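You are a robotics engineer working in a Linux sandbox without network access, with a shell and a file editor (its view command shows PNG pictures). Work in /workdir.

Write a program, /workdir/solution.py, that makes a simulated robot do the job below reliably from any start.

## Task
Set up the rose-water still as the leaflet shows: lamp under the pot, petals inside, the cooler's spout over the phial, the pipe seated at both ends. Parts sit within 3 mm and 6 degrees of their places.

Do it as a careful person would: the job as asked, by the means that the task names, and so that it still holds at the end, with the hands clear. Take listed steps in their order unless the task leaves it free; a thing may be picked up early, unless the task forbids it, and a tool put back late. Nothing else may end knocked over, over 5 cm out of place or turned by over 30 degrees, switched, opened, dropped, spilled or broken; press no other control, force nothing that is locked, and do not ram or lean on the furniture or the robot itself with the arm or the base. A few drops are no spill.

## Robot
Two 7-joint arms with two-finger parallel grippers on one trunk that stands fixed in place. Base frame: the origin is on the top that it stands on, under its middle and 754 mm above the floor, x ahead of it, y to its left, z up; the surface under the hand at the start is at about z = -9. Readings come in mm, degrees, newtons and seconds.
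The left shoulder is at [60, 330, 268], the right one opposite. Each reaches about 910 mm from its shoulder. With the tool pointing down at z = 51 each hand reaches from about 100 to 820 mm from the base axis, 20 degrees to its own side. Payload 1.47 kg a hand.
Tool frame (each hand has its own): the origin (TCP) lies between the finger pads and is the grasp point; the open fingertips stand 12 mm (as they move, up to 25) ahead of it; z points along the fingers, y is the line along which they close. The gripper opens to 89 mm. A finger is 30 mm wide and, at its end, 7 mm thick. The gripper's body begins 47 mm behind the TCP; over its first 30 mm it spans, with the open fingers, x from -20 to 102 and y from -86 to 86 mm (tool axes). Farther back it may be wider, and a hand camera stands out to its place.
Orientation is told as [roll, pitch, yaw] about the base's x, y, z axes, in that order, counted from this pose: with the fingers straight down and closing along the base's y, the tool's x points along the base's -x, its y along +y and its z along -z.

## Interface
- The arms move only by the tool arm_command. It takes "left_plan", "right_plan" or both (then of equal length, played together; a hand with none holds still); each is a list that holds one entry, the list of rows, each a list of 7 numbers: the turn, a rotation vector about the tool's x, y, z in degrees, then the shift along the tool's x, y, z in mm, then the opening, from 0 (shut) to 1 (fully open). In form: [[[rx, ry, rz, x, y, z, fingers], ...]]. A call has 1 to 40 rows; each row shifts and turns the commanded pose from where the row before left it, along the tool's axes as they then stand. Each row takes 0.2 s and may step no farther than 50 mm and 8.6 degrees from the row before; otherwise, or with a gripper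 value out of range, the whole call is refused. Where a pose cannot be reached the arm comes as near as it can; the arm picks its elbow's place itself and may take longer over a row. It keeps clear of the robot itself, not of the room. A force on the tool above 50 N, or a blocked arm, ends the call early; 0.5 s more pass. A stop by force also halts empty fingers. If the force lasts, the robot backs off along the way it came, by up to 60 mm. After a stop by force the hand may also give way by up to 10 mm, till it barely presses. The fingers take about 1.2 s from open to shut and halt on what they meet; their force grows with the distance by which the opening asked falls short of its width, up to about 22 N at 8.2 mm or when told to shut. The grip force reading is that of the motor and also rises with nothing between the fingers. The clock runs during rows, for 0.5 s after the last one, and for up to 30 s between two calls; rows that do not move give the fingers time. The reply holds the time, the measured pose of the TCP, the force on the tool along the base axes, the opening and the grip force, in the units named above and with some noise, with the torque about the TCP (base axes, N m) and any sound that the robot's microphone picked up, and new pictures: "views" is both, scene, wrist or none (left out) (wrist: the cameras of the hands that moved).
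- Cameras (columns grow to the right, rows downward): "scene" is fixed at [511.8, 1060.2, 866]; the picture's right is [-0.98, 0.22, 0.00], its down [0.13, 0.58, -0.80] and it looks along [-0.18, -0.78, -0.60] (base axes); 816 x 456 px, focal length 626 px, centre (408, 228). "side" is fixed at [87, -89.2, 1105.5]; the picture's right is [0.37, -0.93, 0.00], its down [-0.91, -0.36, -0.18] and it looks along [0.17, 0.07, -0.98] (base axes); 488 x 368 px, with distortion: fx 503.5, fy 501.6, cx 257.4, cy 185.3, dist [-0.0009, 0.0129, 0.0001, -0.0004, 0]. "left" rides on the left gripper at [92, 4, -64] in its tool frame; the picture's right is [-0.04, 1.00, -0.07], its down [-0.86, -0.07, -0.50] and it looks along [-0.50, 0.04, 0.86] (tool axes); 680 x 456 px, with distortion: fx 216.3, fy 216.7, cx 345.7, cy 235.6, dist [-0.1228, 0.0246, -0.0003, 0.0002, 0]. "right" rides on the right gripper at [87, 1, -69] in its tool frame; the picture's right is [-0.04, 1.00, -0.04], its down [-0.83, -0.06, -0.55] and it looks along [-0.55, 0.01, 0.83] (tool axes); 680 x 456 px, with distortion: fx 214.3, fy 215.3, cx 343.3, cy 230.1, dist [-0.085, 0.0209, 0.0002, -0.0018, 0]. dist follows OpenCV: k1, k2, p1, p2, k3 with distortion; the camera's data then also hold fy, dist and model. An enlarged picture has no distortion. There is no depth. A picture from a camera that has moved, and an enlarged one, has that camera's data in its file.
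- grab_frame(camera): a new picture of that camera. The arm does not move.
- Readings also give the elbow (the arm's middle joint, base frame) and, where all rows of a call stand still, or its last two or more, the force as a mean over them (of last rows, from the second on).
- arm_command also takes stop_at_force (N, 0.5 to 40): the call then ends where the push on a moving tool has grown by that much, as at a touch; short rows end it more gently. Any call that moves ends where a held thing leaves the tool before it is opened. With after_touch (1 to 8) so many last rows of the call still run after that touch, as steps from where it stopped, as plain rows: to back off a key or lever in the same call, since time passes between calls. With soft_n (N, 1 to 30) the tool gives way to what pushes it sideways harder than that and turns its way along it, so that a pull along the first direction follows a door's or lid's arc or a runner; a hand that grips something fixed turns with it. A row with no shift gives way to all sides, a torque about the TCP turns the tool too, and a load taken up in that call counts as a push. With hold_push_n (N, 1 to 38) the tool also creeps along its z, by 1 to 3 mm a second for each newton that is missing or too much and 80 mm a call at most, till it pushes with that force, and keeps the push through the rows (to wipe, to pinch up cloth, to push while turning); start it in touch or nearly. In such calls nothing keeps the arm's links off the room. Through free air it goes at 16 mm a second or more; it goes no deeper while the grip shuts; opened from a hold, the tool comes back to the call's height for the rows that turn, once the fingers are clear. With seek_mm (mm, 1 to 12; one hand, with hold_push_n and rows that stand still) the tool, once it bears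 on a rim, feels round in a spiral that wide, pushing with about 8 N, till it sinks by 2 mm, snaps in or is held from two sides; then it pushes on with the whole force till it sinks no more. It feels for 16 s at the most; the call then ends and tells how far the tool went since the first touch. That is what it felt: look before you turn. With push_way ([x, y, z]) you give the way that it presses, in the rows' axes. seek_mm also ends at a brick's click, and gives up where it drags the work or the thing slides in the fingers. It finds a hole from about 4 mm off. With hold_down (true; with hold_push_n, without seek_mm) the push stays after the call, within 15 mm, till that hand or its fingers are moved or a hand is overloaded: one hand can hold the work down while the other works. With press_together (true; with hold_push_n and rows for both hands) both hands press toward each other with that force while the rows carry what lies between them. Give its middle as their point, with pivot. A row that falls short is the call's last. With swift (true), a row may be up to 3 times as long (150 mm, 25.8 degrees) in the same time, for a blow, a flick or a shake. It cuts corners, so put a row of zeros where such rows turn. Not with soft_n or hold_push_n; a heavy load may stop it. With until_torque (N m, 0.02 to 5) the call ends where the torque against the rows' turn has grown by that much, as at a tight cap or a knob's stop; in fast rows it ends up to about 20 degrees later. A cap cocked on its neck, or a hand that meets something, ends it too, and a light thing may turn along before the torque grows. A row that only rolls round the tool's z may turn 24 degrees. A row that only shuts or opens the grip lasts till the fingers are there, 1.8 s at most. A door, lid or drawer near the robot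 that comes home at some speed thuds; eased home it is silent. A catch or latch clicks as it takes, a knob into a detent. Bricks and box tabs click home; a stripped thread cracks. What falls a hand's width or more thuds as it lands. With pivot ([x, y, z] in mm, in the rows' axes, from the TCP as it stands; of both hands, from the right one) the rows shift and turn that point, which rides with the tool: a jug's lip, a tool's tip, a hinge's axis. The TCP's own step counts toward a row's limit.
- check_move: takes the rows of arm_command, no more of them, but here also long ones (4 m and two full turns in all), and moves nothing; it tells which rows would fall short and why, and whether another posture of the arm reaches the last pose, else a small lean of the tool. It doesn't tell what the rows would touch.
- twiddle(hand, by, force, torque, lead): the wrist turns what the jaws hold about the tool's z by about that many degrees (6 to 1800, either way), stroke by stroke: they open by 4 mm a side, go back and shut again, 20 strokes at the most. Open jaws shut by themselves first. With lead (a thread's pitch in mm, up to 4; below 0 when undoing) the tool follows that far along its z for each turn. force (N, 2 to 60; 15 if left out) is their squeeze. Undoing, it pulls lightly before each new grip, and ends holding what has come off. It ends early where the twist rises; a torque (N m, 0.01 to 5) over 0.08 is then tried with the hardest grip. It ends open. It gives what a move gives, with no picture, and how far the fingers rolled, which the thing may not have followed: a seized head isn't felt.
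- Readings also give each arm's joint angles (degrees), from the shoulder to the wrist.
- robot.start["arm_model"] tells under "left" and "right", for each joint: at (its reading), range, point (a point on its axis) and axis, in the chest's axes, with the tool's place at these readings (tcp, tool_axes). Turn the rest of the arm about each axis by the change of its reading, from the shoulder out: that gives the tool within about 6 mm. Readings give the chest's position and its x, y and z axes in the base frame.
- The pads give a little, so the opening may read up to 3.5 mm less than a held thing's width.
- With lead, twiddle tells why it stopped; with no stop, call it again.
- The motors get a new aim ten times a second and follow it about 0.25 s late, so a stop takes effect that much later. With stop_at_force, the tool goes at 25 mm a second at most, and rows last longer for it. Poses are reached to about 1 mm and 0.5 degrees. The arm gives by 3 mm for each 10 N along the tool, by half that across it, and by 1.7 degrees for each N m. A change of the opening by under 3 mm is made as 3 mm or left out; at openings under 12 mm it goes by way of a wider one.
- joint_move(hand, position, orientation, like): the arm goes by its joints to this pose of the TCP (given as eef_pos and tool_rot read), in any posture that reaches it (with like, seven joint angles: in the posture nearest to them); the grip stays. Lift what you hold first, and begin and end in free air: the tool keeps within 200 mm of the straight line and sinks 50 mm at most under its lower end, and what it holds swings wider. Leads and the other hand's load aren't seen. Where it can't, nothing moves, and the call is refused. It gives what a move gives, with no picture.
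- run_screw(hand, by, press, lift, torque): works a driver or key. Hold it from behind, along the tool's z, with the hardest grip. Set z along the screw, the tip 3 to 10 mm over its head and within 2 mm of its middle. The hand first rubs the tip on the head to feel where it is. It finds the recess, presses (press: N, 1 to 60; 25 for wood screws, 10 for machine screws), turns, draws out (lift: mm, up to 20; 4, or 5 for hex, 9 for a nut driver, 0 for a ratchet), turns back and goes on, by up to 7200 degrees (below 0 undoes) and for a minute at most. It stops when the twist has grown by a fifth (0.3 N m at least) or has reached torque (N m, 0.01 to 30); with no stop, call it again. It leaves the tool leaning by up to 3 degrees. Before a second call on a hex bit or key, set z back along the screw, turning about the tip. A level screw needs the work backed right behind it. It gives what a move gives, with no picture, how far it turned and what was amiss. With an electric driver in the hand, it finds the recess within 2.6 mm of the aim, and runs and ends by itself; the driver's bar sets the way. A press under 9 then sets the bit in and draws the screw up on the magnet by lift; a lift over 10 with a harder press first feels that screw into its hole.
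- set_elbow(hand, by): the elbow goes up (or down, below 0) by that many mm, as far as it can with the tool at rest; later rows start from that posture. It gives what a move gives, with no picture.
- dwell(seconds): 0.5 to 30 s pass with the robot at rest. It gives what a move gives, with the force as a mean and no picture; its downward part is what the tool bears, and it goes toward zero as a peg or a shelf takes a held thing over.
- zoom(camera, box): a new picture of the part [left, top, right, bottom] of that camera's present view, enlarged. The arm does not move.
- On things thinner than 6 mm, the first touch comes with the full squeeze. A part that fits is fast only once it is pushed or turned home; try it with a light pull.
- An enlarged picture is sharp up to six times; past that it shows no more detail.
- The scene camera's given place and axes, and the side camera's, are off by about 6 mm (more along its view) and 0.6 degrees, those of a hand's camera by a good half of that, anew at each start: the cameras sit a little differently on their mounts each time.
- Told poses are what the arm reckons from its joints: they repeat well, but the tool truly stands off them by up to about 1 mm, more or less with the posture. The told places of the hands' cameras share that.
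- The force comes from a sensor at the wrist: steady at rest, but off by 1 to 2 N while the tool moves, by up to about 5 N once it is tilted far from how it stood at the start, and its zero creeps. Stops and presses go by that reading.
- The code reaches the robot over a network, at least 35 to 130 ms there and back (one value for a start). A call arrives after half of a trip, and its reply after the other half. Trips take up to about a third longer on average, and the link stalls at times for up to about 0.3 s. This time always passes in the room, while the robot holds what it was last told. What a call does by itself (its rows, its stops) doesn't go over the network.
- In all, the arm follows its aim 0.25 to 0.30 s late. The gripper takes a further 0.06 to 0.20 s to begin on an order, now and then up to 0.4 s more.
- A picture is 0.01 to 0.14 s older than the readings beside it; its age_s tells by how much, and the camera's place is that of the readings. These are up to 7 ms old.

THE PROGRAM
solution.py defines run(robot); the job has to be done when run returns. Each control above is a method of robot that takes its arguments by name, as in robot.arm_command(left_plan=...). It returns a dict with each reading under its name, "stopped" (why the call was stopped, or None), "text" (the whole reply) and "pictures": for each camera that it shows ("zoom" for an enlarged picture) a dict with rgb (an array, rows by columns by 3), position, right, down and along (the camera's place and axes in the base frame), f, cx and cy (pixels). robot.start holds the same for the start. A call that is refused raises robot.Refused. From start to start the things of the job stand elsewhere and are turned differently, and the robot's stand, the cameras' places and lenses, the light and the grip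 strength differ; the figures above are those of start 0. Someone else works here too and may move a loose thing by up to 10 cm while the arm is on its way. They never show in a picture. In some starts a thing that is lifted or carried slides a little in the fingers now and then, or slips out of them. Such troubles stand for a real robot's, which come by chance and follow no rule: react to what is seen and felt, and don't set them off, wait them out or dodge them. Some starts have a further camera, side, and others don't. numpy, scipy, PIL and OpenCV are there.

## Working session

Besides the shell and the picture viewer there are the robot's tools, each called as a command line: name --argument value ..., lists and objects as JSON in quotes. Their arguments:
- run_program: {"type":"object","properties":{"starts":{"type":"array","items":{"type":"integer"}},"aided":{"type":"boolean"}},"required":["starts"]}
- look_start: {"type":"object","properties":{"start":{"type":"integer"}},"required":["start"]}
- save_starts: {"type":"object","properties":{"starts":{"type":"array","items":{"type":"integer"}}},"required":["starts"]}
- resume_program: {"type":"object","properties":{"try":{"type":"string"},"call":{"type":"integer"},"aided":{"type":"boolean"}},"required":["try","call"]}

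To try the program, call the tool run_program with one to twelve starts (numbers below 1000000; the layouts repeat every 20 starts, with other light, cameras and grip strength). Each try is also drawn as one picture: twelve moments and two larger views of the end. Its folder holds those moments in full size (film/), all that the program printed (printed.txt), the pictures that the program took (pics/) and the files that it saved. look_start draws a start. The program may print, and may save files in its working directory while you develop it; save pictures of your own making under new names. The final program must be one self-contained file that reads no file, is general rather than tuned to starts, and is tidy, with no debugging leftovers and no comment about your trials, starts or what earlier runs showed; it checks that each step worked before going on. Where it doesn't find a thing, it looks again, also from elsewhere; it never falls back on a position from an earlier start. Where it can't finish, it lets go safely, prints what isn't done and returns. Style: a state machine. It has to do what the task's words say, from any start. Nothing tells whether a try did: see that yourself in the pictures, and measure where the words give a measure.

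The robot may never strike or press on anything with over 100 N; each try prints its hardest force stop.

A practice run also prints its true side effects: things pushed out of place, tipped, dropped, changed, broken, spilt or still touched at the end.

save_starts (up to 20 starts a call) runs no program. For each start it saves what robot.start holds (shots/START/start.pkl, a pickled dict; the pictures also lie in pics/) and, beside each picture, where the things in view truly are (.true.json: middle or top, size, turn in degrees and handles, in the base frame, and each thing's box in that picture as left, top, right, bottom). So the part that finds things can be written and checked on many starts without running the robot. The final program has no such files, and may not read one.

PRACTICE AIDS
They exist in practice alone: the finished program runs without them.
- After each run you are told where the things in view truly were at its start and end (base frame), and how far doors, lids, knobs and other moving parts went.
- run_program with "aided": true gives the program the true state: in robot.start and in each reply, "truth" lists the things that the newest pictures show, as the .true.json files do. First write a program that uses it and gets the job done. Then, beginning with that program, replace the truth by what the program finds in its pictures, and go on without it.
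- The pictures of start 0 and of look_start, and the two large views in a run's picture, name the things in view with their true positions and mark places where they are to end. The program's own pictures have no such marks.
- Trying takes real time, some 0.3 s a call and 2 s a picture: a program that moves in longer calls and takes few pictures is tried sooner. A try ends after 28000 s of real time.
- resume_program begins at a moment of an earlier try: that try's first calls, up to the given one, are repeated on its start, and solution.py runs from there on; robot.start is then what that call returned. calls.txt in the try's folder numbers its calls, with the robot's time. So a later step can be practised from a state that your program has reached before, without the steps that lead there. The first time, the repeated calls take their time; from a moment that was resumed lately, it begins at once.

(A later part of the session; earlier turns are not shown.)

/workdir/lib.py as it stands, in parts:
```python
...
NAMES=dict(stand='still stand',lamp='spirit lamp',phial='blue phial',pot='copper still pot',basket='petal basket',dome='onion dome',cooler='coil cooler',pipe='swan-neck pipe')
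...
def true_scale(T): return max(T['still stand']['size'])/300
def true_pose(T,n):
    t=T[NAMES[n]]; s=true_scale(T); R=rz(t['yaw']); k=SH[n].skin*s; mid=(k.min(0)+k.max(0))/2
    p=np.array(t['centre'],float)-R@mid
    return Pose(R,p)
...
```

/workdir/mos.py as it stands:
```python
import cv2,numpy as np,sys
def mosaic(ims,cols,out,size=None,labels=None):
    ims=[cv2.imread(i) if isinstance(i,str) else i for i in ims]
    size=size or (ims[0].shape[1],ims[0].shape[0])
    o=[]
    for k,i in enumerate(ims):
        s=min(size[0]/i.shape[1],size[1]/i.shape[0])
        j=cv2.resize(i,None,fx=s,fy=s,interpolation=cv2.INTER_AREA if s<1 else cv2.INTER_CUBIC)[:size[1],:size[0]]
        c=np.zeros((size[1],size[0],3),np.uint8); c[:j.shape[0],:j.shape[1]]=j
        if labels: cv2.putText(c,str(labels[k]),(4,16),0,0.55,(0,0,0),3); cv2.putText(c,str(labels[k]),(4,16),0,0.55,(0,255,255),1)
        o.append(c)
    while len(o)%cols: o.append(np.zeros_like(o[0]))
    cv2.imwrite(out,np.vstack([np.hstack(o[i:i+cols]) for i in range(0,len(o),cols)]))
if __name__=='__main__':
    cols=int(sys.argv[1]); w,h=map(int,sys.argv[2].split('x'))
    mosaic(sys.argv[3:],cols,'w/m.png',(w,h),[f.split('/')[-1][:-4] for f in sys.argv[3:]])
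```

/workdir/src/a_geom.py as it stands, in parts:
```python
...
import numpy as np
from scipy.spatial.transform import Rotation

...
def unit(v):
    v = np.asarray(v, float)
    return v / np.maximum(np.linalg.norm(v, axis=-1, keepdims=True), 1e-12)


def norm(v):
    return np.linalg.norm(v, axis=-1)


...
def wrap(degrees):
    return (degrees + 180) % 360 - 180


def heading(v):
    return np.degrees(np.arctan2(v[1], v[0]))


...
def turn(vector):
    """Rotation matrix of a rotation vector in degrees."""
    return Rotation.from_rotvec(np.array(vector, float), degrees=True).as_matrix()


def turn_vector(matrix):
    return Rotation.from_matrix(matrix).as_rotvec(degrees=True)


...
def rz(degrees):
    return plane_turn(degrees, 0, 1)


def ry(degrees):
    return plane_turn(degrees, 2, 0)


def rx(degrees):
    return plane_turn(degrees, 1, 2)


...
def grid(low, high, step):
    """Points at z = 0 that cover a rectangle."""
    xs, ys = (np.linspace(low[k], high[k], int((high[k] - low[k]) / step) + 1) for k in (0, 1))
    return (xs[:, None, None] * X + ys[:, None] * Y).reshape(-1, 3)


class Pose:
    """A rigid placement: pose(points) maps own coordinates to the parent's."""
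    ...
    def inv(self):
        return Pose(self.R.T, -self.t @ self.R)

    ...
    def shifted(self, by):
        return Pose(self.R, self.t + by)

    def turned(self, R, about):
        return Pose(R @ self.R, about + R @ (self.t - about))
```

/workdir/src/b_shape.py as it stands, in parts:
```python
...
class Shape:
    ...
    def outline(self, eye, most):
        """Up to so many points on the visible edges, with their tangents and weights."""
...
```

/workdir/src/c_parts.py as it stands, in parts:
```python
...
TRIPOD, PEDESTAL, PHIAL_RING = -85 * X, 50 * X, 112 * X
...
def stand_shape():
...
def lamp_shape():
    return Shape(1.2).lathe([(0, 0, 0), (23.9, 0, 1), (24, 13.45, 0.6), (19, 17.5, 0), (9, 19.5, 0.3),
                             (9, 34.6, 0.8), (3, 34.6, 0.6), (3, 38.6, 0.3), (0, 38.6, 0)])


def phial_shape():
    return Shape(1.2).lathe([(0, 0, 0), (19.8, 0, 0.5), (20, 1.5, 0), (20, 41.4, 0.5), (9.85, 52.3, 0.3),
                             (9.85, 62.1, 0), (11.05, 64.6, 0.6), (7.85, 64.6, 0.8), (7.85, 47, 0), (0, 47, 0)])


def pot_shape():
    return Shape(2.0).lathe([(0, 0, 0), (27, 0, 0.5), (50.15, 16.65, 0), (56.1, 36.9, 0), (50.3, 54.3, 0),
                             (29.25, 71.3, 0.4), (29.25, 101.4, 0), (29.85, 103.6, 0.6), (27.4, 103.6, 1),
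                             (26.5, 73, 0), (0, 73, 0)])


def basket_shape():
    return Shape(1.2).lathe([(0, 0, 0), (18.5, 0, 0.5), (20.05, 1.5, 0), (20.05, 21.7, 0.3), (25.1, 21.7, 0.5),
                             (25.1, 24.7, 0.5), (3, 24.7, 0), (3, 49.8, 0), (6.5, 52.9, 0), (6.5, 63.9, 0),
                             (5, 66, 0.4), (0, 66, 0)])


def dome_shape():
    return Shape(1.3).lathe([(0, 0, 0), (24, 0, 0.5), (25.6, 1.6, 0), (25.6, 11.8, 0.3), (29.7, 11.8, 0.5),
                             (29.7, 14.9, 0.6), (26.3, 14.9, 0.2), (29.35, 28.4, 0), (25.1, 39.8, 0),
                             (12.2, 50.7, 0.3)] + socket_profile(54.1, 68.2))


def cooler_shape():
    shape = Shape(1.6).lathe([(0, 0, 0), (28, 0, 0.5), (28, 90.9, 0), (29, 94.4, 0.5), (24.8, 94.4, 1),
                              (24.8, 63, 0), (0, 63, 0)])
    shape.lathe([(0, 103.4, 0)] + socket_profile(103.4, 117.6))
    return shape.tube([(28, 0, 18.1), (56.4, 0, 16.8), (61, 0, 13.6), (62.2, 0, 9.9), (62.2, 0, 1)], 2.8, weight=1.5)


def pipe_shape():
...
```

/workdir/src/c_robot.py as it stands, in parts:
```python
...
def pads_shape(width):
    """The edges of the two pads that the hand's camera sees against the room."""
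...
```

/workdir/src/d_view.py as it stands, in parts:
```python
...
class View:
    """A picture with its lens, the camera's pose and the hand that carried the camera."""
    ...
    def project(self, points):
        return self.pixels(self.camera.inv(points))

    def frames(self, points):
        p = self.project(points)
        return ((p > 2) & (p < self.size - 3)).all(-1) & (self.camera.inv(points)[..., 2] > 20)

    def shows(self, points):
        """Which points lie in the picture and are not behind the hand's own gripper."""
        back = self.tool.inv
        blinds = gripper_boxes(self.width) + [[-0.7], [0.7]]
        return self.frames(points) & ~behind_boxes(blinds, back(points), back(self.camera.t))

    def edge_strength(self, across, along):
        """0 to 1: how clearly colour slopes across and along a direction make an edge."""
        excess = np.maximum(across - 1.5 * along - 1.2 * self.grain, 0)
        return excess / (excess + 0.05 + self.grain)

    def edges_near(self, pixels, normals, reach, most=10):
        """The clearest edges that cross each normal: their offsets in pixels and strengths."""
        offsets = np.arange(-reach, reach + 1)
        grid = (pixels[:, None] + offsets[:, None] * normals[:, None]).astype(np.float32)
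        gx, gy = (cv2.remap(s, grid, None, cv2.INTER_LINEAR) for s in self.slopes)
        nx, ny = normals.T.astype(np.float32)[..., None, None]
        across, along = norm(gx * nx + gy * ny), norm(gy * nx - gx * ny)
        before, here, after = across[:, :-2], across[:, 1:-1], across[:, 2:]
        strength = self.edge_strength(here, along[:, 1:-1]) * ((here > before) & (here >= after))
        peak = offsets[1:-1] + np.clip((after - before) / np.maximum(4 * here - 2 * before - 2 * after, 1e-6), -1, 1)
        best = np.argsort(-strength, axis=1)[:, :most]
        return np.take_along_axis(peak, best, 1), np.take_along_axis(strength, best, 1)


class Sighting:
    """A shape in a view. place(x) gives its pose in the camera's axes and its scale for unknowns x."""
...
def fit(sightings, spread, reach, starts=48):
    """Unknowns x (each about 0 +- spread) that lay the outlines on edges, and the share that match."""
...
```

```bash
cd /workdir && sed -i '1s/^/from dataclasses import dataclass\nfrom functools import cached_property\nfrom itertools import islice, product\nfrom typing import Callable\n\n/' src/a_geom.py && cat >> src/c_parts.py <<'E'


def ramp(value, zero, one):
    return np.clip((value - zero) / (one - zero), 0, 1)


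def dark_wood(red, yellow, light):
    return ramp(light, 165, 105) * (0.4 + 0.6 * ramp(red, 0.05, 0.25))


def brass(red, yellow, _):
    return ramp(yellow - 0.7 * red, 0.0, 0.45)


def copper(red, yellow, _):
    return ramp(red, 0.2, 0.6) * ramp(yellow, -0.15, 0.05)


def blue_glass(red, yellow, _):
    return ramp(red + yellow, -0.05, -0.4)


def petals_and_steel(red, yellow, _):
    return np.maximum(ramp(red - 2 * yellow, 0, 0.4), 0.45 * ramp(np.abs(yellow - 0.05), 0.45, 0.25))


@dataclass
class Kind:
    """What a part looks like, how it is held and where it belongs."""
    name: str
    shape: Shape
    tint: Callable        # how well a colour fits, from its redness, yellowness and lightness
    round: bool
    lying: tuple = ()     # rotations in which it can rest besides upright
    grips: tuple = ()     # height of the grip, how far the pads may reach below it, width
    seat: tuple = ()      # its foot in the stand's axes
    entry: float = 0.0    # how deep it sinks into its seat
    rests_on: tuple = ("stand",)

    def scaled(self, scale):
        return Kind(self.name, self.shape.scaled(scale), self.tint, self.round, self.lying,
                    np.multiply(self.grips, scale), np.multiply(self.seat, scale), self.entry * scale, self.rests_on)


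def still_kinds():
    """The stand, then the parts in the leaflet's order."""
    return [
        Kind("stand", stand_shape(), dark_wood, False, rests_on=()),
        Kind("lamp", lamp_shape(), brass, True, ry([125, 90]), [(27.5, 6.5, 18)], TRIPOD + 16 * Z, 7),
        Kind("phial", phial_shape(), blue_glass, True, ry([90]), [(30, 13, 40), (58.5, 5, 21)],
             PHIAL_RING + 16 * Z, 8),
        Kind("pot", pot_shape(), copper, True, ry([36, 73, 112]), [(90, 14, 59)], TRIPOD + 58 * Z, 13),
        Kind("basket", basket_shape(), petals_and_steel, True, ry([76, 115]), [(59, 8, 13)], TRIPOD + 112 * Z, 50,
             ("pot",)),
        Kind("dome", dome_shape(), copper, True, ry([90, 119]), [(61.5, 6.5, 18)], TRIPOD + 149.8 * Z, 11.8,
             ("pot",)),
        Kind("cooler", cooler_shape(), copper, False, ry(90) @ rz([70, 125, 180, -125, -70]),
             [(80, 16, 57), (110.5, 7, 18)], PEDESTAL + 87 * Z, 7.6),
        Kind("pipe", pipe_shape(), copper, False, rx([90, -90]), [(59, 13, 8.6)], (TRIPOD + PEDESTAL) / 2 + 193 * Z,
             12, ("dome", "cooler")),
    ]
E
python3 - <<'E'
s=open('/workdir/src/d_view.py').read()
s=s.replace('''    def edges_near(''','''    @cached_property
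    def colours(self):
        """Redness, yellowness and lightness of each pixel."""
        smooth = cv2.GaussianBlur(self.rgb.astype(np.float32), (0, 0), 1.2)
        red, green, blue = cv2.split(np.log(smooth + 12))
        return red - green, green - blue, smooth.max(-1)

    @cached_property
    def edge_maps(self):
        """Edge strength for each of eight directions of the edge's normal."""
        gx, gy = self.slopes
        across = [norm(gx * np.float32(x) + gy * np.float32(y)) for x, y, _ in rz(np.arange(8) * 22.5) @ X]
        return [self.edge_strength(across[k], across[k - 4]) for k in range(8)]

    def lookup(self, points):
        """Row and column of the pixel that shows each point."""
        p = np.clip(self.project(points).round(), 0, self.size - 1).astype(int)
        return p[..., 1], p[..., 0]

    def edges_near(''')
open('/workdir/src/d_view.py','w').write(s)
E
cat > src/e_find.py <<'E'


# ---------------------------------------------------------------- finding things

WORK_AREA = np.array([[60.0, -680.0], [600.0, 680.0]])


class Thing:
    """A part at a pose."""

    def __init__(self, kind, pose):
        self.kind, self.pose = kind, pose
        self.points = pose(kind.shape.skin)
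        self.middle = (self.points.min(0) + self.points.max(0)) / 2
        self.radius = norm(self.points - self.middle).max()

    def hides(self, points, eye):
        hidden = norm(np.cross(self.middle - eye, unit(points - eye))) < self.radius
        back = self.pose.inv
        hidden[hidden] = self.kind.shape.hides(back(points[hidden]), back(eye))
        return hidden

    def overlaps(self, other):
        return np.mean(cKDTree(other.points).query(self.points, distance_upper_bound=5)[0] < 5) > 0.2

    def tint(self, view):
        core = self.pose(core_points(self.kind))
        core = core[view.shows(core)]
        return float(self.kind.tint(*(c[view.lookup(core)] for c in view.colours)).mean()) if len(core) else 0.0


def core_points(kind):
    """A few points that lie well within the part's silhouette from any side."""
    skin = kind.shape.skin
    picks = skin[np.random.default_rng(0).choice(len(skin), 24, replace=False)]
    return np.array([skin[norm(skin - p) < 25].mean(0) for p in picks])


def unhidden(view, others):
    def shown(points):
        keep = view.shows(points)
        for other in others:
            keep[keep] = ~other.hides(points[keep], view.camera.t)
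        return keep

    return shown


def nudged(thing, x):
    return thing.pose.turned(turn(x[3:6]), thing.middle).shifted(x[:3])


def refine(thing, views, others, spread, reach, load=None):
    """The thing where its outline fits the views best, and how well. The load rides in the hand."""
    sightings = []
    for view in views:
        blinds = list(others) + ([Thing(load.kind, view.tool @ load.pose)] if load else [])
        sightings.append(Sighting(view, thing.kind.shape, lambda x, v=view: (v.camera.inv @ nudged(thing, x), 1),
                                  unhidden(view, blinds)))
    x, quality = fit(sightings, spread, reach)
    return Thing(thing.kind, nudged(thing, x)), quality


def guesses(kind, stances, view, floor, area, most=4):
    """The poses on the floor, in any of the stances and turned any way, that best suit colours and edges."""
    skin, core = kind.shape.skin, core_points(kind)
    middle = (skin.min(0) + skin.max(0)) / 2
    radius = norm(skin - middle).max()
    slack = np.clip(radius / 22, 2, 6)
    spots = grid(*area, 1.4 * slack) + floor * Z
    spots = spots[view.frames(spots + 30 * Z)]
    reach = 2 * round(slack * view.focal[0] / (view.camera.t[2] - floor)) + 1
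    edges = np.array([cv2.dilate(m, np.ones((reach, reach))) for m in view.edge_maps])
    tint = kind.tint(*view.colours)
    tinted = []
    for stance in stances:
        spins = [0] if kind.round and stance[2, 2] > 0.99 else np.arange(0, 360, np.degrees(2.5 * slack / radius))
        for R in rz(spins) @ stance:
            feet = spots - R @ middle * (1, 1, 0) - (skin @ R[2]).min() * Z
            for probes, keep in ((core[:3], 6000), (core, 1200)):
                colour = tint[view.lookup(feet[:, None] + probes @ R.T)].mean(1)
                best = np.argsort(-colour)[:keep]
                feet, colour = feet[best], colour[best]
            tinted.append((R, feet, colour))
    least = max(0.25, 0.6 * max(colour.max(initial=0) for _, _, colour in tinted))
    found = []
    for R, feet, colour in tinted:
        left = colour > least
        for _ in range(10):
            if not left.any():
                break
            pose = Pose(R, feet[left.argmax()])
            near = left & (norm(feet - pose.t) < 45)
            left &= ~near
            points, tangents, weights = kind.shape.outline(pose.inv(view.camera.t), 70)
            way = view.project(pose(points + tangents)) - view.project(pose(points))
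            direction = np.round(heading(way.T) / 22.5 + 4).astype(int) % 8
            rows, columns = view.lookup(feet[near][:, None] + points @ R.T)
            score = edges[direction, rows, columns] @ weights / weights.sum() * np.sqrt(colour[near])
            found.append((score.max(), Pose(R, feet[near][score.argmax()])))
    chosen = []
    for _, pose in sorted(found, key=lambda pair: -pair[0]):
        if len(chosen) < most and all(norm(pose(core) - other(core)).mean() > 0.35 * radius for other in chosen):
            chosen.append(pose)
    return [Thing(kind, pose) for pose in chosen]


def search(kind, stances, views, others, floor, area=WORK_AREA):
    """The likeliest place of a part in the views, and its score."""
    best, best_score, tried = None, 0.0, []
    for view in views:
        for guess in guesses(kind, stances, view, floor, area):
            if any(norm(guess.points - t.points).mean() < 6 for t in tried) or any(map(guess.overlaps, others)):
                continue
            seeing = [v for v in views if v.shows(guess.points[::5]).mean() > 0.4]
            thing, quality = refine(guess, seeing, others, (4, 4, 4, 5, 5, 5), 10)
            tried += [guess, thing]
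            score = quality * np.sqrt(thing.tint(view))
            if LOG is not None: LOG.append((score, quality, thing))
            if score > best_score and not any(map(thing.overlaps, others)):
                best, best_score = thing, score
    return best, best_score


LOG = None
E
sed -i 's/^from scipy.spatial.transform/from scipy.spatial import cKDTree\nfrom scipy.spatial.transform/' src/a_geom.py
cat >> lib.py <<'E'
def load9(s):
    D,T,M=pickle.load(open(f'runs/009_start{s}/survey.pkl','rb')); V=[]
    for h in M:
        m=Pose(*M[h]); mo=lambda x: Pose(turn(x[3:6])@m.R,m.t+x[:3])
        W=[(d[0],h,View(d[2],Pose(d[3],d[4])@m,Pose(d[3],d[4]),d[5])) for d in D if d[1]==h]
        x,q=fit([Sighting(v,pads_shape(v.width),lambda x:(mo(x).inv,1),v.frames) for t,_,v in W if t=='fingers'][:2],[3,3,5,.3,.3,.3],18,96)
        for t,_,v in W: v.camera=v.tool@mo(x)
        V+=W; M[h]=(m,x,q)
    return V,T,M
S9=[43,46,54,56,20,33,19,12,15,5,10,17]
E
cat > w/tfind.py <<'E'
import sys; sys.path.insert(0,'.')
import lib
from lib import *
K={k.name:k.scaled(.955) for k in still_kinds()}
for s in map(int,sys.argv[1:]):
    V,T,M=load9(s); print(s,[(m[1],round(m[2],2)) for m in M.values()])
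    views=[v for t,h,v in V if t=='survey']; others=[]; floor=-4
    for n in ('stand','pot','cooler','pipe','dome','phial','basket','lamp'):
        lib.LOG=[]; t0=time.time()
        st=[np.eye(3)]+(list(K[n].lying) if n=='phial' and s==46 else [])
        th,sc=search(K[n],st,views,others,floor)
        tp=Thing(K[n],true_pose(T,n))
        if th is None: print('  ',n,'NONE'); continue
        others.append(th)
        if n=='stand': floor=th.pose.t[2]+5
        alt=max([(a,b,norm(t.middle-th.middle)) for a,b,t in lib.LOG if norm(t.points-th.points).mean()>15],default=(0,0,0))
        print(f'  {n:7s} {sc:.2f} alt {np.array(alt)} err',th.middle-tp.middle,f'tilt {th.pose.tilt:.1f}/{T[NAMES[n]]["tilt"]}','' if K[n].round else f'yaw {wrap(heading(th.pose.R[:,0])-T[NAMES[n]]["yaw"]):.1f}',f'{time.time()-t0:.1f}s')
E
export OMP_NUM_THREADS=1; python3 w/tfind.py 20 46
```

```text
20 [(array([ 3.35,  2.42, -3.62,  0.  , -0.17,  0.05]), 0.9), (array([ 0.36, -1.21,  2.73, -0.04,  0.02,  0.21]), 0.92)]
  stand   0.65 alt [  0.3    0.31 704.57] err [ 0.49 -1.07 -0.79] tilt 1.3/0 yaw -0.5 9.4s
  pot     0.56 alt [  0.33   0.35 482.79] err [ 0.8  -0.45 -1.13] tilt 1.0/0  0.9s
  cooler  0.54 alt [ 0.5   0.52 20.81] err [-1.26 -1.99 -2.71] tilt 0.3/0 yaw 1.4 5.6s
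  pipe    0.68 alt [0.6  0.68 4.66] err [-1.88  0.44 -9.13] tilt 3.8/0 yaw 0.4 4.8s
  dome    0.57 alt [  0.37   0.37 870.87] err [1.69 0.72 1.83] tilt 2.5/0  0.6s
  phial   0.42 alt [0 0 0] err [ 1.56  0.03 -1.6 ] tilt 6.9/13  0.3s
  basket  0.54 alt [  0.38   0.39 878.27] err [ 1.72 -1.98 -1.5 ] tilt 6.4/0  0.6s
  lamp    0.55 alt [  0.3    0.32 344.24] err [ 0.62 -3.16 -3.22] tilt 9.1/11  0.7s
46 [(array([ 3.31, -0.47, -5.19,  0.  , -0.  , -0.04]), 0.9), (array([-1.05, -4.95,  0.54,  0.29,  0.01, -0.01]), 0.92)]
  stand   0.70 alt [ 0.33  0.35 25.67] err [-0.32 -1.82  2.15] tilt 1.0/0 yaw 0.2 8.8s
  pot     0.76 alt [  0.32   0.33 647.5 ] err [-1.55 -0.5   0.62] tilt 0.5/0  1.0s
  cooler  0.75 alt [0.71 0.72 9.8 ] err [-0.35 -0.8   0.33] tilt 0.2/0 yaw 2.0 5.8s
  pipe    0.66 alt [0.63 0.71 4.38] err [0.31 9.17 0.87] tilt 5.7/0 yaw -179.7 4.9s
  dome    0.70 alt [  0.3    0.31 307.51] err [-2.2   0.26 -2.81] tilt 1.0/0  0.9s
  phial   0.78 alt [ 0.47  0.47 21.93] err [-1.12 -0.31  0.69] tilt 88.9/90  4.7s
  basket  0.73 alt [  0.23   0.3  463.42] err [-2.19 -0.22 -0.62] tilt 0.6/0  0.6s
  lamp    0.68 alt [   0.39    0.39 1139.33] err [-1.5  -0.06 -2.48] tilt 1.6/0  0.9s
```

```bash
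cd /workdir && cat >> src/e_find.py <<'E'


def calibrate(mounts, finger_views, stand_views=None, stand=None):
    """Fits each hand camera's mount to its own finger pads and, if given, the stand with its pose and scale."""
    names = list(mounts)

    def mount(name, x):
        own = x[6 * names.index(name):]
        return Pose(turn(own[3:6]) @ mounts[name].R, mounts[name].t + own[:3])

    sightings = [Sighting(view, pads_shape(view.width), lambda x, n=name: (mount(n, x).inv, 1), view.frames, 90)
                 for name in names for view in finger_views[name]]
    if stand is None:
        x, quality = fit(sightings, [3, 3, 5, 0.3, 0.3, 0.3] * len(names), 18, starts=96)
        return {name: mount(name, x) for name in names}, None, 1.0, quality
    sightings += [Sighting(view, stand.kind.shape, lambda x, n=name, v=view: (
        (v.tool @ mount(n, x)).inv @ nudged(stand, x[-7:]), 1 + x[-1]), view.shows)
        for name in names for view in stand_views[name]]
    x, quality = fit(sightings, [1, 1, 1, 0.3, 0.3, 0.3] * len(names) + [2, 2, 4, 0.03, 0.03, 1, 0.025], 8)
    return {name: mount(name, x) for name in names}, nudged(stand, x[-7:]), 1 + x[-1], quality
E
cat >> lib.py <<'E'
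def cal9(s,K):
    f=f'w/cal{s}.pkl'
    V,T,M=load9(s)
    if os.path.exists(f): mounts,pose,scale,q=pickle.load(open(f,'rb'))
    else:
        mounts={h:[v.tool.inv@v.camera for t,hh,v in V if hh==h][0] for h in M}
        st,sc=search(K['stand'],[np.eye(3)],[v for t,h,v in V if t=='survey'][1::2],[],-4)
        st=Thing(st.kind,Pose(rz(heading(st.pose.R[:,0])),st.pose.t))
        mounts,pose,scale,q=calibrate(mounts,{h:[v for t,hh,v in V if hh==h and t=='fingers'] for h in M},{h:[v for t,hh,v in V if hh==h and t!='fingers'] for h in M},st)
        pickle.dump((mounts,pose,scale,q),open(f,'wb'))
    for t,h,v in V: v.camera=v.tool@mounts[h]
    return V,T,pose,scale*.955,q
E
cat > w/tfind.py <<'E'
import sys; sys.path.insert(0,'.')
import lib
from lib import *
K0={k.name:k.scaled(.955) for k in still_kinds()}
for s in map(int,sys.argv[1:]):
    t0=time.time(); V,T,pose,scale,q=cal9(s,K0); K={k.name:k.scaled(scale) for k in still_kinds()}
    print(s,f'q {q:.2f} scale {scale:.4f}/{true_scale(T):.4f}',pose.t-true_pose(T,'stand').t,f'yaw {wrap(heading(pose.R[:,0])-T["still stand"]["yaw"]):.2f} {time.time()-t0:.1f}s')
    views=[v for t,h,v in V if t=='survey']; others=[Thing(K['stand'],pose)]; floor=pose.t[2]+6; o=''
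    for n in ('pot','cooler','pipe','dome','phial','basket','lamp'):
        lib.LOG=[]; t0=time.time()
        st=[np.eye(3)]+(list(K[n].lying) if n=='phial' and s==46 else [])
        th,sc=search(K[n],st,views,others,floor)
        tp=Thing(K[n],true_pose(T,n))
        if th is None: print('  ',n,'NONE'); continue
        others.append(th)
        alt=max([a for a,b,t in lib.LOG if norm(t.middle-th.middle)>40],default=0)
        o+=f' | {n} {sc:.2f}/{alt:.2f} e{norm(th.middle-tp.middle):.1f} t{th.pose.tilt-T[NAMES[n]]["tilt"]:.1f}'+('' if K[n].round else f' y{wrap(heading(th.pose.R[:,0])-T[NAMES[n]]["yaw"]):.0f}')
    print(o)
E
export OMP_NUM_THREADS=1; (python3 w/tfind.py 43 46 54 56 20 33 > w/o1 2>&1 &  python3 w/tfind.py 19 12 15 5 10 17 > w/o2 2>&1; wait); cat w/o1 w/o2
```

```text
43 q 0.83 scale 0.9688/0.9767 [-0.44  0.41  1.08] yaw 0.37 5.1s
 | pot 0.42/0.28 e2.0 t-10.9 | cooler 0.74/0.29 e1.1 t0.3 y1 | pipe 0.65/0.43 e3.3 t5.3 y180 | dome 0.62/0.27 e3.1 t1.1 | phial 0.52/0.00 e2.7 t0.4 | basket 0.76/0.20 e1.1 t0.8 | lamp 0.74/0.41 e1.8 t1.1
46 q 0.84 scale 0.9729/0.9767 [ 0.2  -0.16  1.39] yaw 0.54 5.3s
 | pot 0.72/0.32 e1.5 t0.6 | cooler 0.76/0.34 e1.3 t0.6 y0 | pipe 0.75/0.43 e9.4 t3.6 y-179 | dome 0.68/0.29 e1.9 t0.9 | phial 0.68/0.12 e2.7 t4.5 | basket 0.68/0.22 e0.7 t1.5 | lamp 0.40/0.39 e1097.3 t2.0
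54 q 0.79 scale 0.9363/0.9333 [ 0.1  -0.25 -2.17] yaw -0.40 5.2s
 | pot 0.63/0.21 e5.5 t0.7 | cooler 0.68/0.25 e2.9 t0.4 y-0 | pipe 0.56/0.33 e8.8 t8.0 y2 | dome 0.68/0.28 e3.3 t2.5 | phial 0.52/0.00 e4.1 t2.8 | basket 0.69/0.18 e1.4 t1.3 | lamp 0.76/0.44 e2.5 t1.6
56 q 0.85 scale 0.9583/0.9667 [-0.54 -0.01  0.84] yaw 0.24 5.5s
 | pot 0.68/0.28 e2.6 t0.4 | cooler 0.64/0.26 e1.4 t-0.1 y0 | pipe 0.69/0.38 e6.2 t4.6 y1 | dome 0.65/0.35 e3.3 t4.7 | phial 0.54/0.00 e4.7 t6.3 | basket 0.74/0.20 e0.2 t1.2 | lamp 0.30/0.27 e12.2 t-8.8
20 q 0.86 scale 0.9399/0.9467 [-0.22  0.46  0.47] yaw -0.13 5.4s
 | pot 0.75/0.35 e1.1 t0.4 | cooler 0.70/0.35 e1.3 t0.3 y1 | pipe 0.73/0.55 e2.5 t1.8 y0 | dome 0.76/0.38 e1.1 t1.4 | phial 0.62/0.00 e4.0 t-0.2 | basket 0.71/0.37 e0.8 t1.8 | lamp 0.70/0.30 e2.7 t-1.1
33 q 0.85 scale 0.9521/0.9567 [-0.14 -0.44  0.4 ] yaw -0.23 5.6s
 | pot 0.74/0.31 e1.4 t0.6 | cooler 0.79/0.00 e1.4 t0.2 y-1 | pipe 0.76/0.33 e0.9 t1.7 y-0 | dome 0.66/0.28 e1.1 t1.8 | phial 0.71/0.14 e4.5 t4.5 | basket 0.68/0.37 e3.5 t-0.7 | lamp 0.79/0.40 e1.7 t0.7
19 q 0.86 scale 0.9645/0.9733 [ 0.31 -0.28  1.33] yaw -0.48 5.1s
 | pot 0.70/0.31 e2.1 t0.3 | cooler 0.78/0.25 e0.8 t0.3 y0 | pipe 0.76/0.52 e3.1 t2.8 y-0 | dome 0.72/0.33 e1.5 t1.0 | phial 0.53/0.00 e1.3 t1.5 | basket 0.72/0.18 e0.9 t0.4 | lamp 0.82/0.35 e1.4 t0.4
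12 q 0.84 scale 0.9160/0.9233 [-0.26  0.87  1.33] yaw 0.21 5.7s
 | pot 0.71/0.26 e1.6 t0.2 | cooler 0.75/0.20 e1.3 t0.2 y0 | pipe 0.68/0.28 e3.0 t0.8 y-0 | dome 0.66/0.39 e2.4 t0.2 | phial 0.48/0.00 e2.6 t4.7 | basket 0.77/0.18 e0.3 t0.4 | lamp 0.78/0.40 e1.1 t2.1
15 q 0.78 scale 0.9431/0.9500 [0.76 1.62 1.36] yaw 0.04 5.0s
 | pot 0.74/0.20 e2.3 t0.8 | cooler 0.56/0.31 e1.3 t0.9 y1 | pipe 0.60/0.27 e4.9 t3.8 y-1 | dome 0.74/0.25 e2.1 t0.8 | phial 0.51/0.11 e3.5 t1.2 | basket 0.74/0.18 e1.0 t1.1 | lamp 0.82/0.31 e0.9 t0.4
5 q 0.82 scale 0.9349/0.9400 [0.05 0.67 0.56] yaw -0.29 5.2s
 | pot 0.75/0.28 e2.2 t0.4 | cooler 0.67/0.31 e2.4 t0.4 y1 | pipe 0.72/0.44 e4.0 t4.4 y179 | dome 0.66/0.35 e2.8 t3.9 | phial 0.44/0.00 e4.4 t5.1 | basket 0.76/0.21 e0.9 t0.8 | lamp 0.84/0.30 e0.7 t1.1
10 q 0.81 scale 0.9336/0.9367 [-0.6  -0.96 -0.22] yaw 0.10 5.2s
 | pot 0.65/0.20 e3.7 t1.9 | cooler 0.52/0.19 e2.4 t0.1 y0 | pipe 0.61/0.57 e6.8 t0.9 y180 | dome 0.59/0.28 e2.6 t4.5 | phial 0.54/0.00 e1.9 t4.1 | basket 0.73/0.19 e1.3 t1.4 | lamp 0.80/0.40 e2.2 t0.5
17 q 0.86 scale 0.9753/0.9833 [0.09 0.22 0.86] yaw 0.34 4.7s
 | pot 0.74/0.35 e2.9 t0.4 | cooler 0.80/0.28 e21.1 t0.4 y90 | pipe 0.78/0.44 e2.0 t0.5 y0 | dome 0.69/0.44 e1.6 t1.3 | phial 0.65/0.12 e3.0 t0.5 | basket 0.77/0.20 e1.0 t0.7 | lamp 0.76/0.35 e0.9 t0.9
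```

```bash
cd /workdir && cat > w/tcal.py <<'E'
import sys; sys.path.insert(0,'.')
from lib import *
K0={k.name:k.scaled(.955) for k in still_kinds()}
for s in map(int,sys.argv[1:]):
    V,T,pose,scale,q=cal9(s,K0); K={k.name:k.scaled(scale) for k in still_kinds()}
    st=Thing(K['stand'],pose); print(s,q)
    for t,h,v in V:
        if t=='stand':
            th,q=refine(st,[v],[],(1,1,2,.2,.2,.2),4); print('  ',h,th.middle-st.middle,turn_vector(th.pose.R@pose.R.T),round(q,2))
    for h in('left','right'):
      for t,hh,v in V:
        if t=='fingers' and hh==h:
            m=v.tool.inv@v.camera; mo=lambda x: Pose(turn(x[3:6])@m.R,m.t+x[:3])
            x,q=fit([Sighting(v,pads_shape(v.width),lambda x:(mo(x).inv,1),v.frames)],[1,1,1,.001,.001,.001],3); print(h[0],x[:3],round(q,2),v.width,end=' ')
      print()
ims=[]
for s in (46,56,54):
    V,T,pose,scale,q=cal9(s,K0); ims+=[v.rgb[...,::-1] for t,h,v in V if h=='left' and t!='fingers'][:3]
mosaic(ims,3,'w/m.png',(560,375))
E
export OMP_NUM_THREADS=1; python3 w/tcal.py 54 15 20
```

```text
54 0.7940280437469482
   left [-1.41  0.9   0.57] [-0.1  -0.01 -0.1 ] 0.79
   left [-0.16  0.32 -0.15] [ 0.09 -0.03 -0.01] 0.9
   left [-0.21  0.17 -0.25] [-0.06  0.08 -0.  ] 0.9
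   right [ 0.4  -1.55  1.19] [-0.01 -0.06  0.03] 0.89
   right [ 0.28 -0.59 -0.14] [-0.05  0.02  0.01] 0.93
   right [ 0.13 -0.07  0.05] [-0.07 -0.04 -0.03] 0.93
l [0.01 0.03 0.08] 0.92 88.8 l [ 0.03 -0.02  0.03] 0.93 88.8 l [ 0.04  0.01 -0.04] 0.88 88.8 l [-0.04 -0.01 -0.04] 0.84 88.8 l [-0.02 -0.03 -0.06] 0.87 88.8 
r [ 0.02  0.04 -0.05] 0.92 88.8 r [-0.    0.01  0.01] 0.92 88.8 r [-0.02 -0.03 -0.05] 0.85 88.8 r [-0.06 -0.01  0.03] 0.91 88.8 r [-0.04  0.    0.02] 0.88 88.8 
15 0.7789404988288879
   left [0.15 0.09 0.67] [ 0.03 -0.04  0.01] 0.84
   left [ 0.11 -0.15  0.2 ] [-0.02 -0.14 -0.05] 0.92
   left [ 0.11  0.18 -0.08] [ 0.06  0.06 -0.03] 0.9
   right [-1.09 -0.45 -0.61] [ 0.02 -0.06 -0.17] 0.78
   right [-0.55 -0.94 -0.69] [-0.08 -0.02 -0.27] 0.9
   right [-0.69 -0.67 -0.58] [ 0.01  0.01 -0.27] 0.86
l [-0.08 -0.01  0.01] 0.93 88.8 l [-0.06 -0.01  0.01] 0.92 88.8 l [-0.02  0.01 -0.03] 0.85 88.8 l [-0.07 -0.03 -0.05] 0.9 88.8 l [-0.1  -0.05  0.04] 0.92 88.8 
r [ 0.07  0.05 -0.07] 0.92 88.8 r [ 0.02  0.03 -0.02] 0.91 88.8 r [ 0.02  0.02 -0.07] 0.84 88.8 r [ 0.08 -0.04 -0.  ] 0.88 88.8 r [0.   0.01 0.02] 0.88 88.8 
20 0.8556281328201294
   left [-0.12  0.08  0.12] [-0.01  0.01 -0.  ] 0.8
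   left [-0.3   0.29 -0.59] [ 0.03 -0.03  0.01] 0.94
   left [-0.09  0.13 -0.89] [-0.04  0.08  0.03] 0.91
   right [0.22 0.03 0.26] [-0.01 -0.01  0.01] 0.82
   right [ 0.09 -0.42  0.43] [ 0.02  0.01 -0.01] 0.91
   right [0.02 0.02 0.39] [ 0.   -0.01 -0.02] 0.88
l [0.02 0.01 0.01] 0.92 88.8 l [0.01 0.   0.01] 0.88 88.8 l [0.05 0.04 0.01] 0.87 88.8 l [-0.04  0.02  0.03] 0.91 88.8 l [ 0.01 -0.01  0.06] 0.92 88.8 
r [-0.03 -0.    0.02] 0.93 88.8 r [-0.04  0.02  0.  ] 0.91 88.8 r [ 0.   -0.02 -0.07] 0.85 88.8 r [-0.05 -0.02  0.01] 0.92 88.8 r [-0.06  0.01 -0.15] 0.89 88.8 
```

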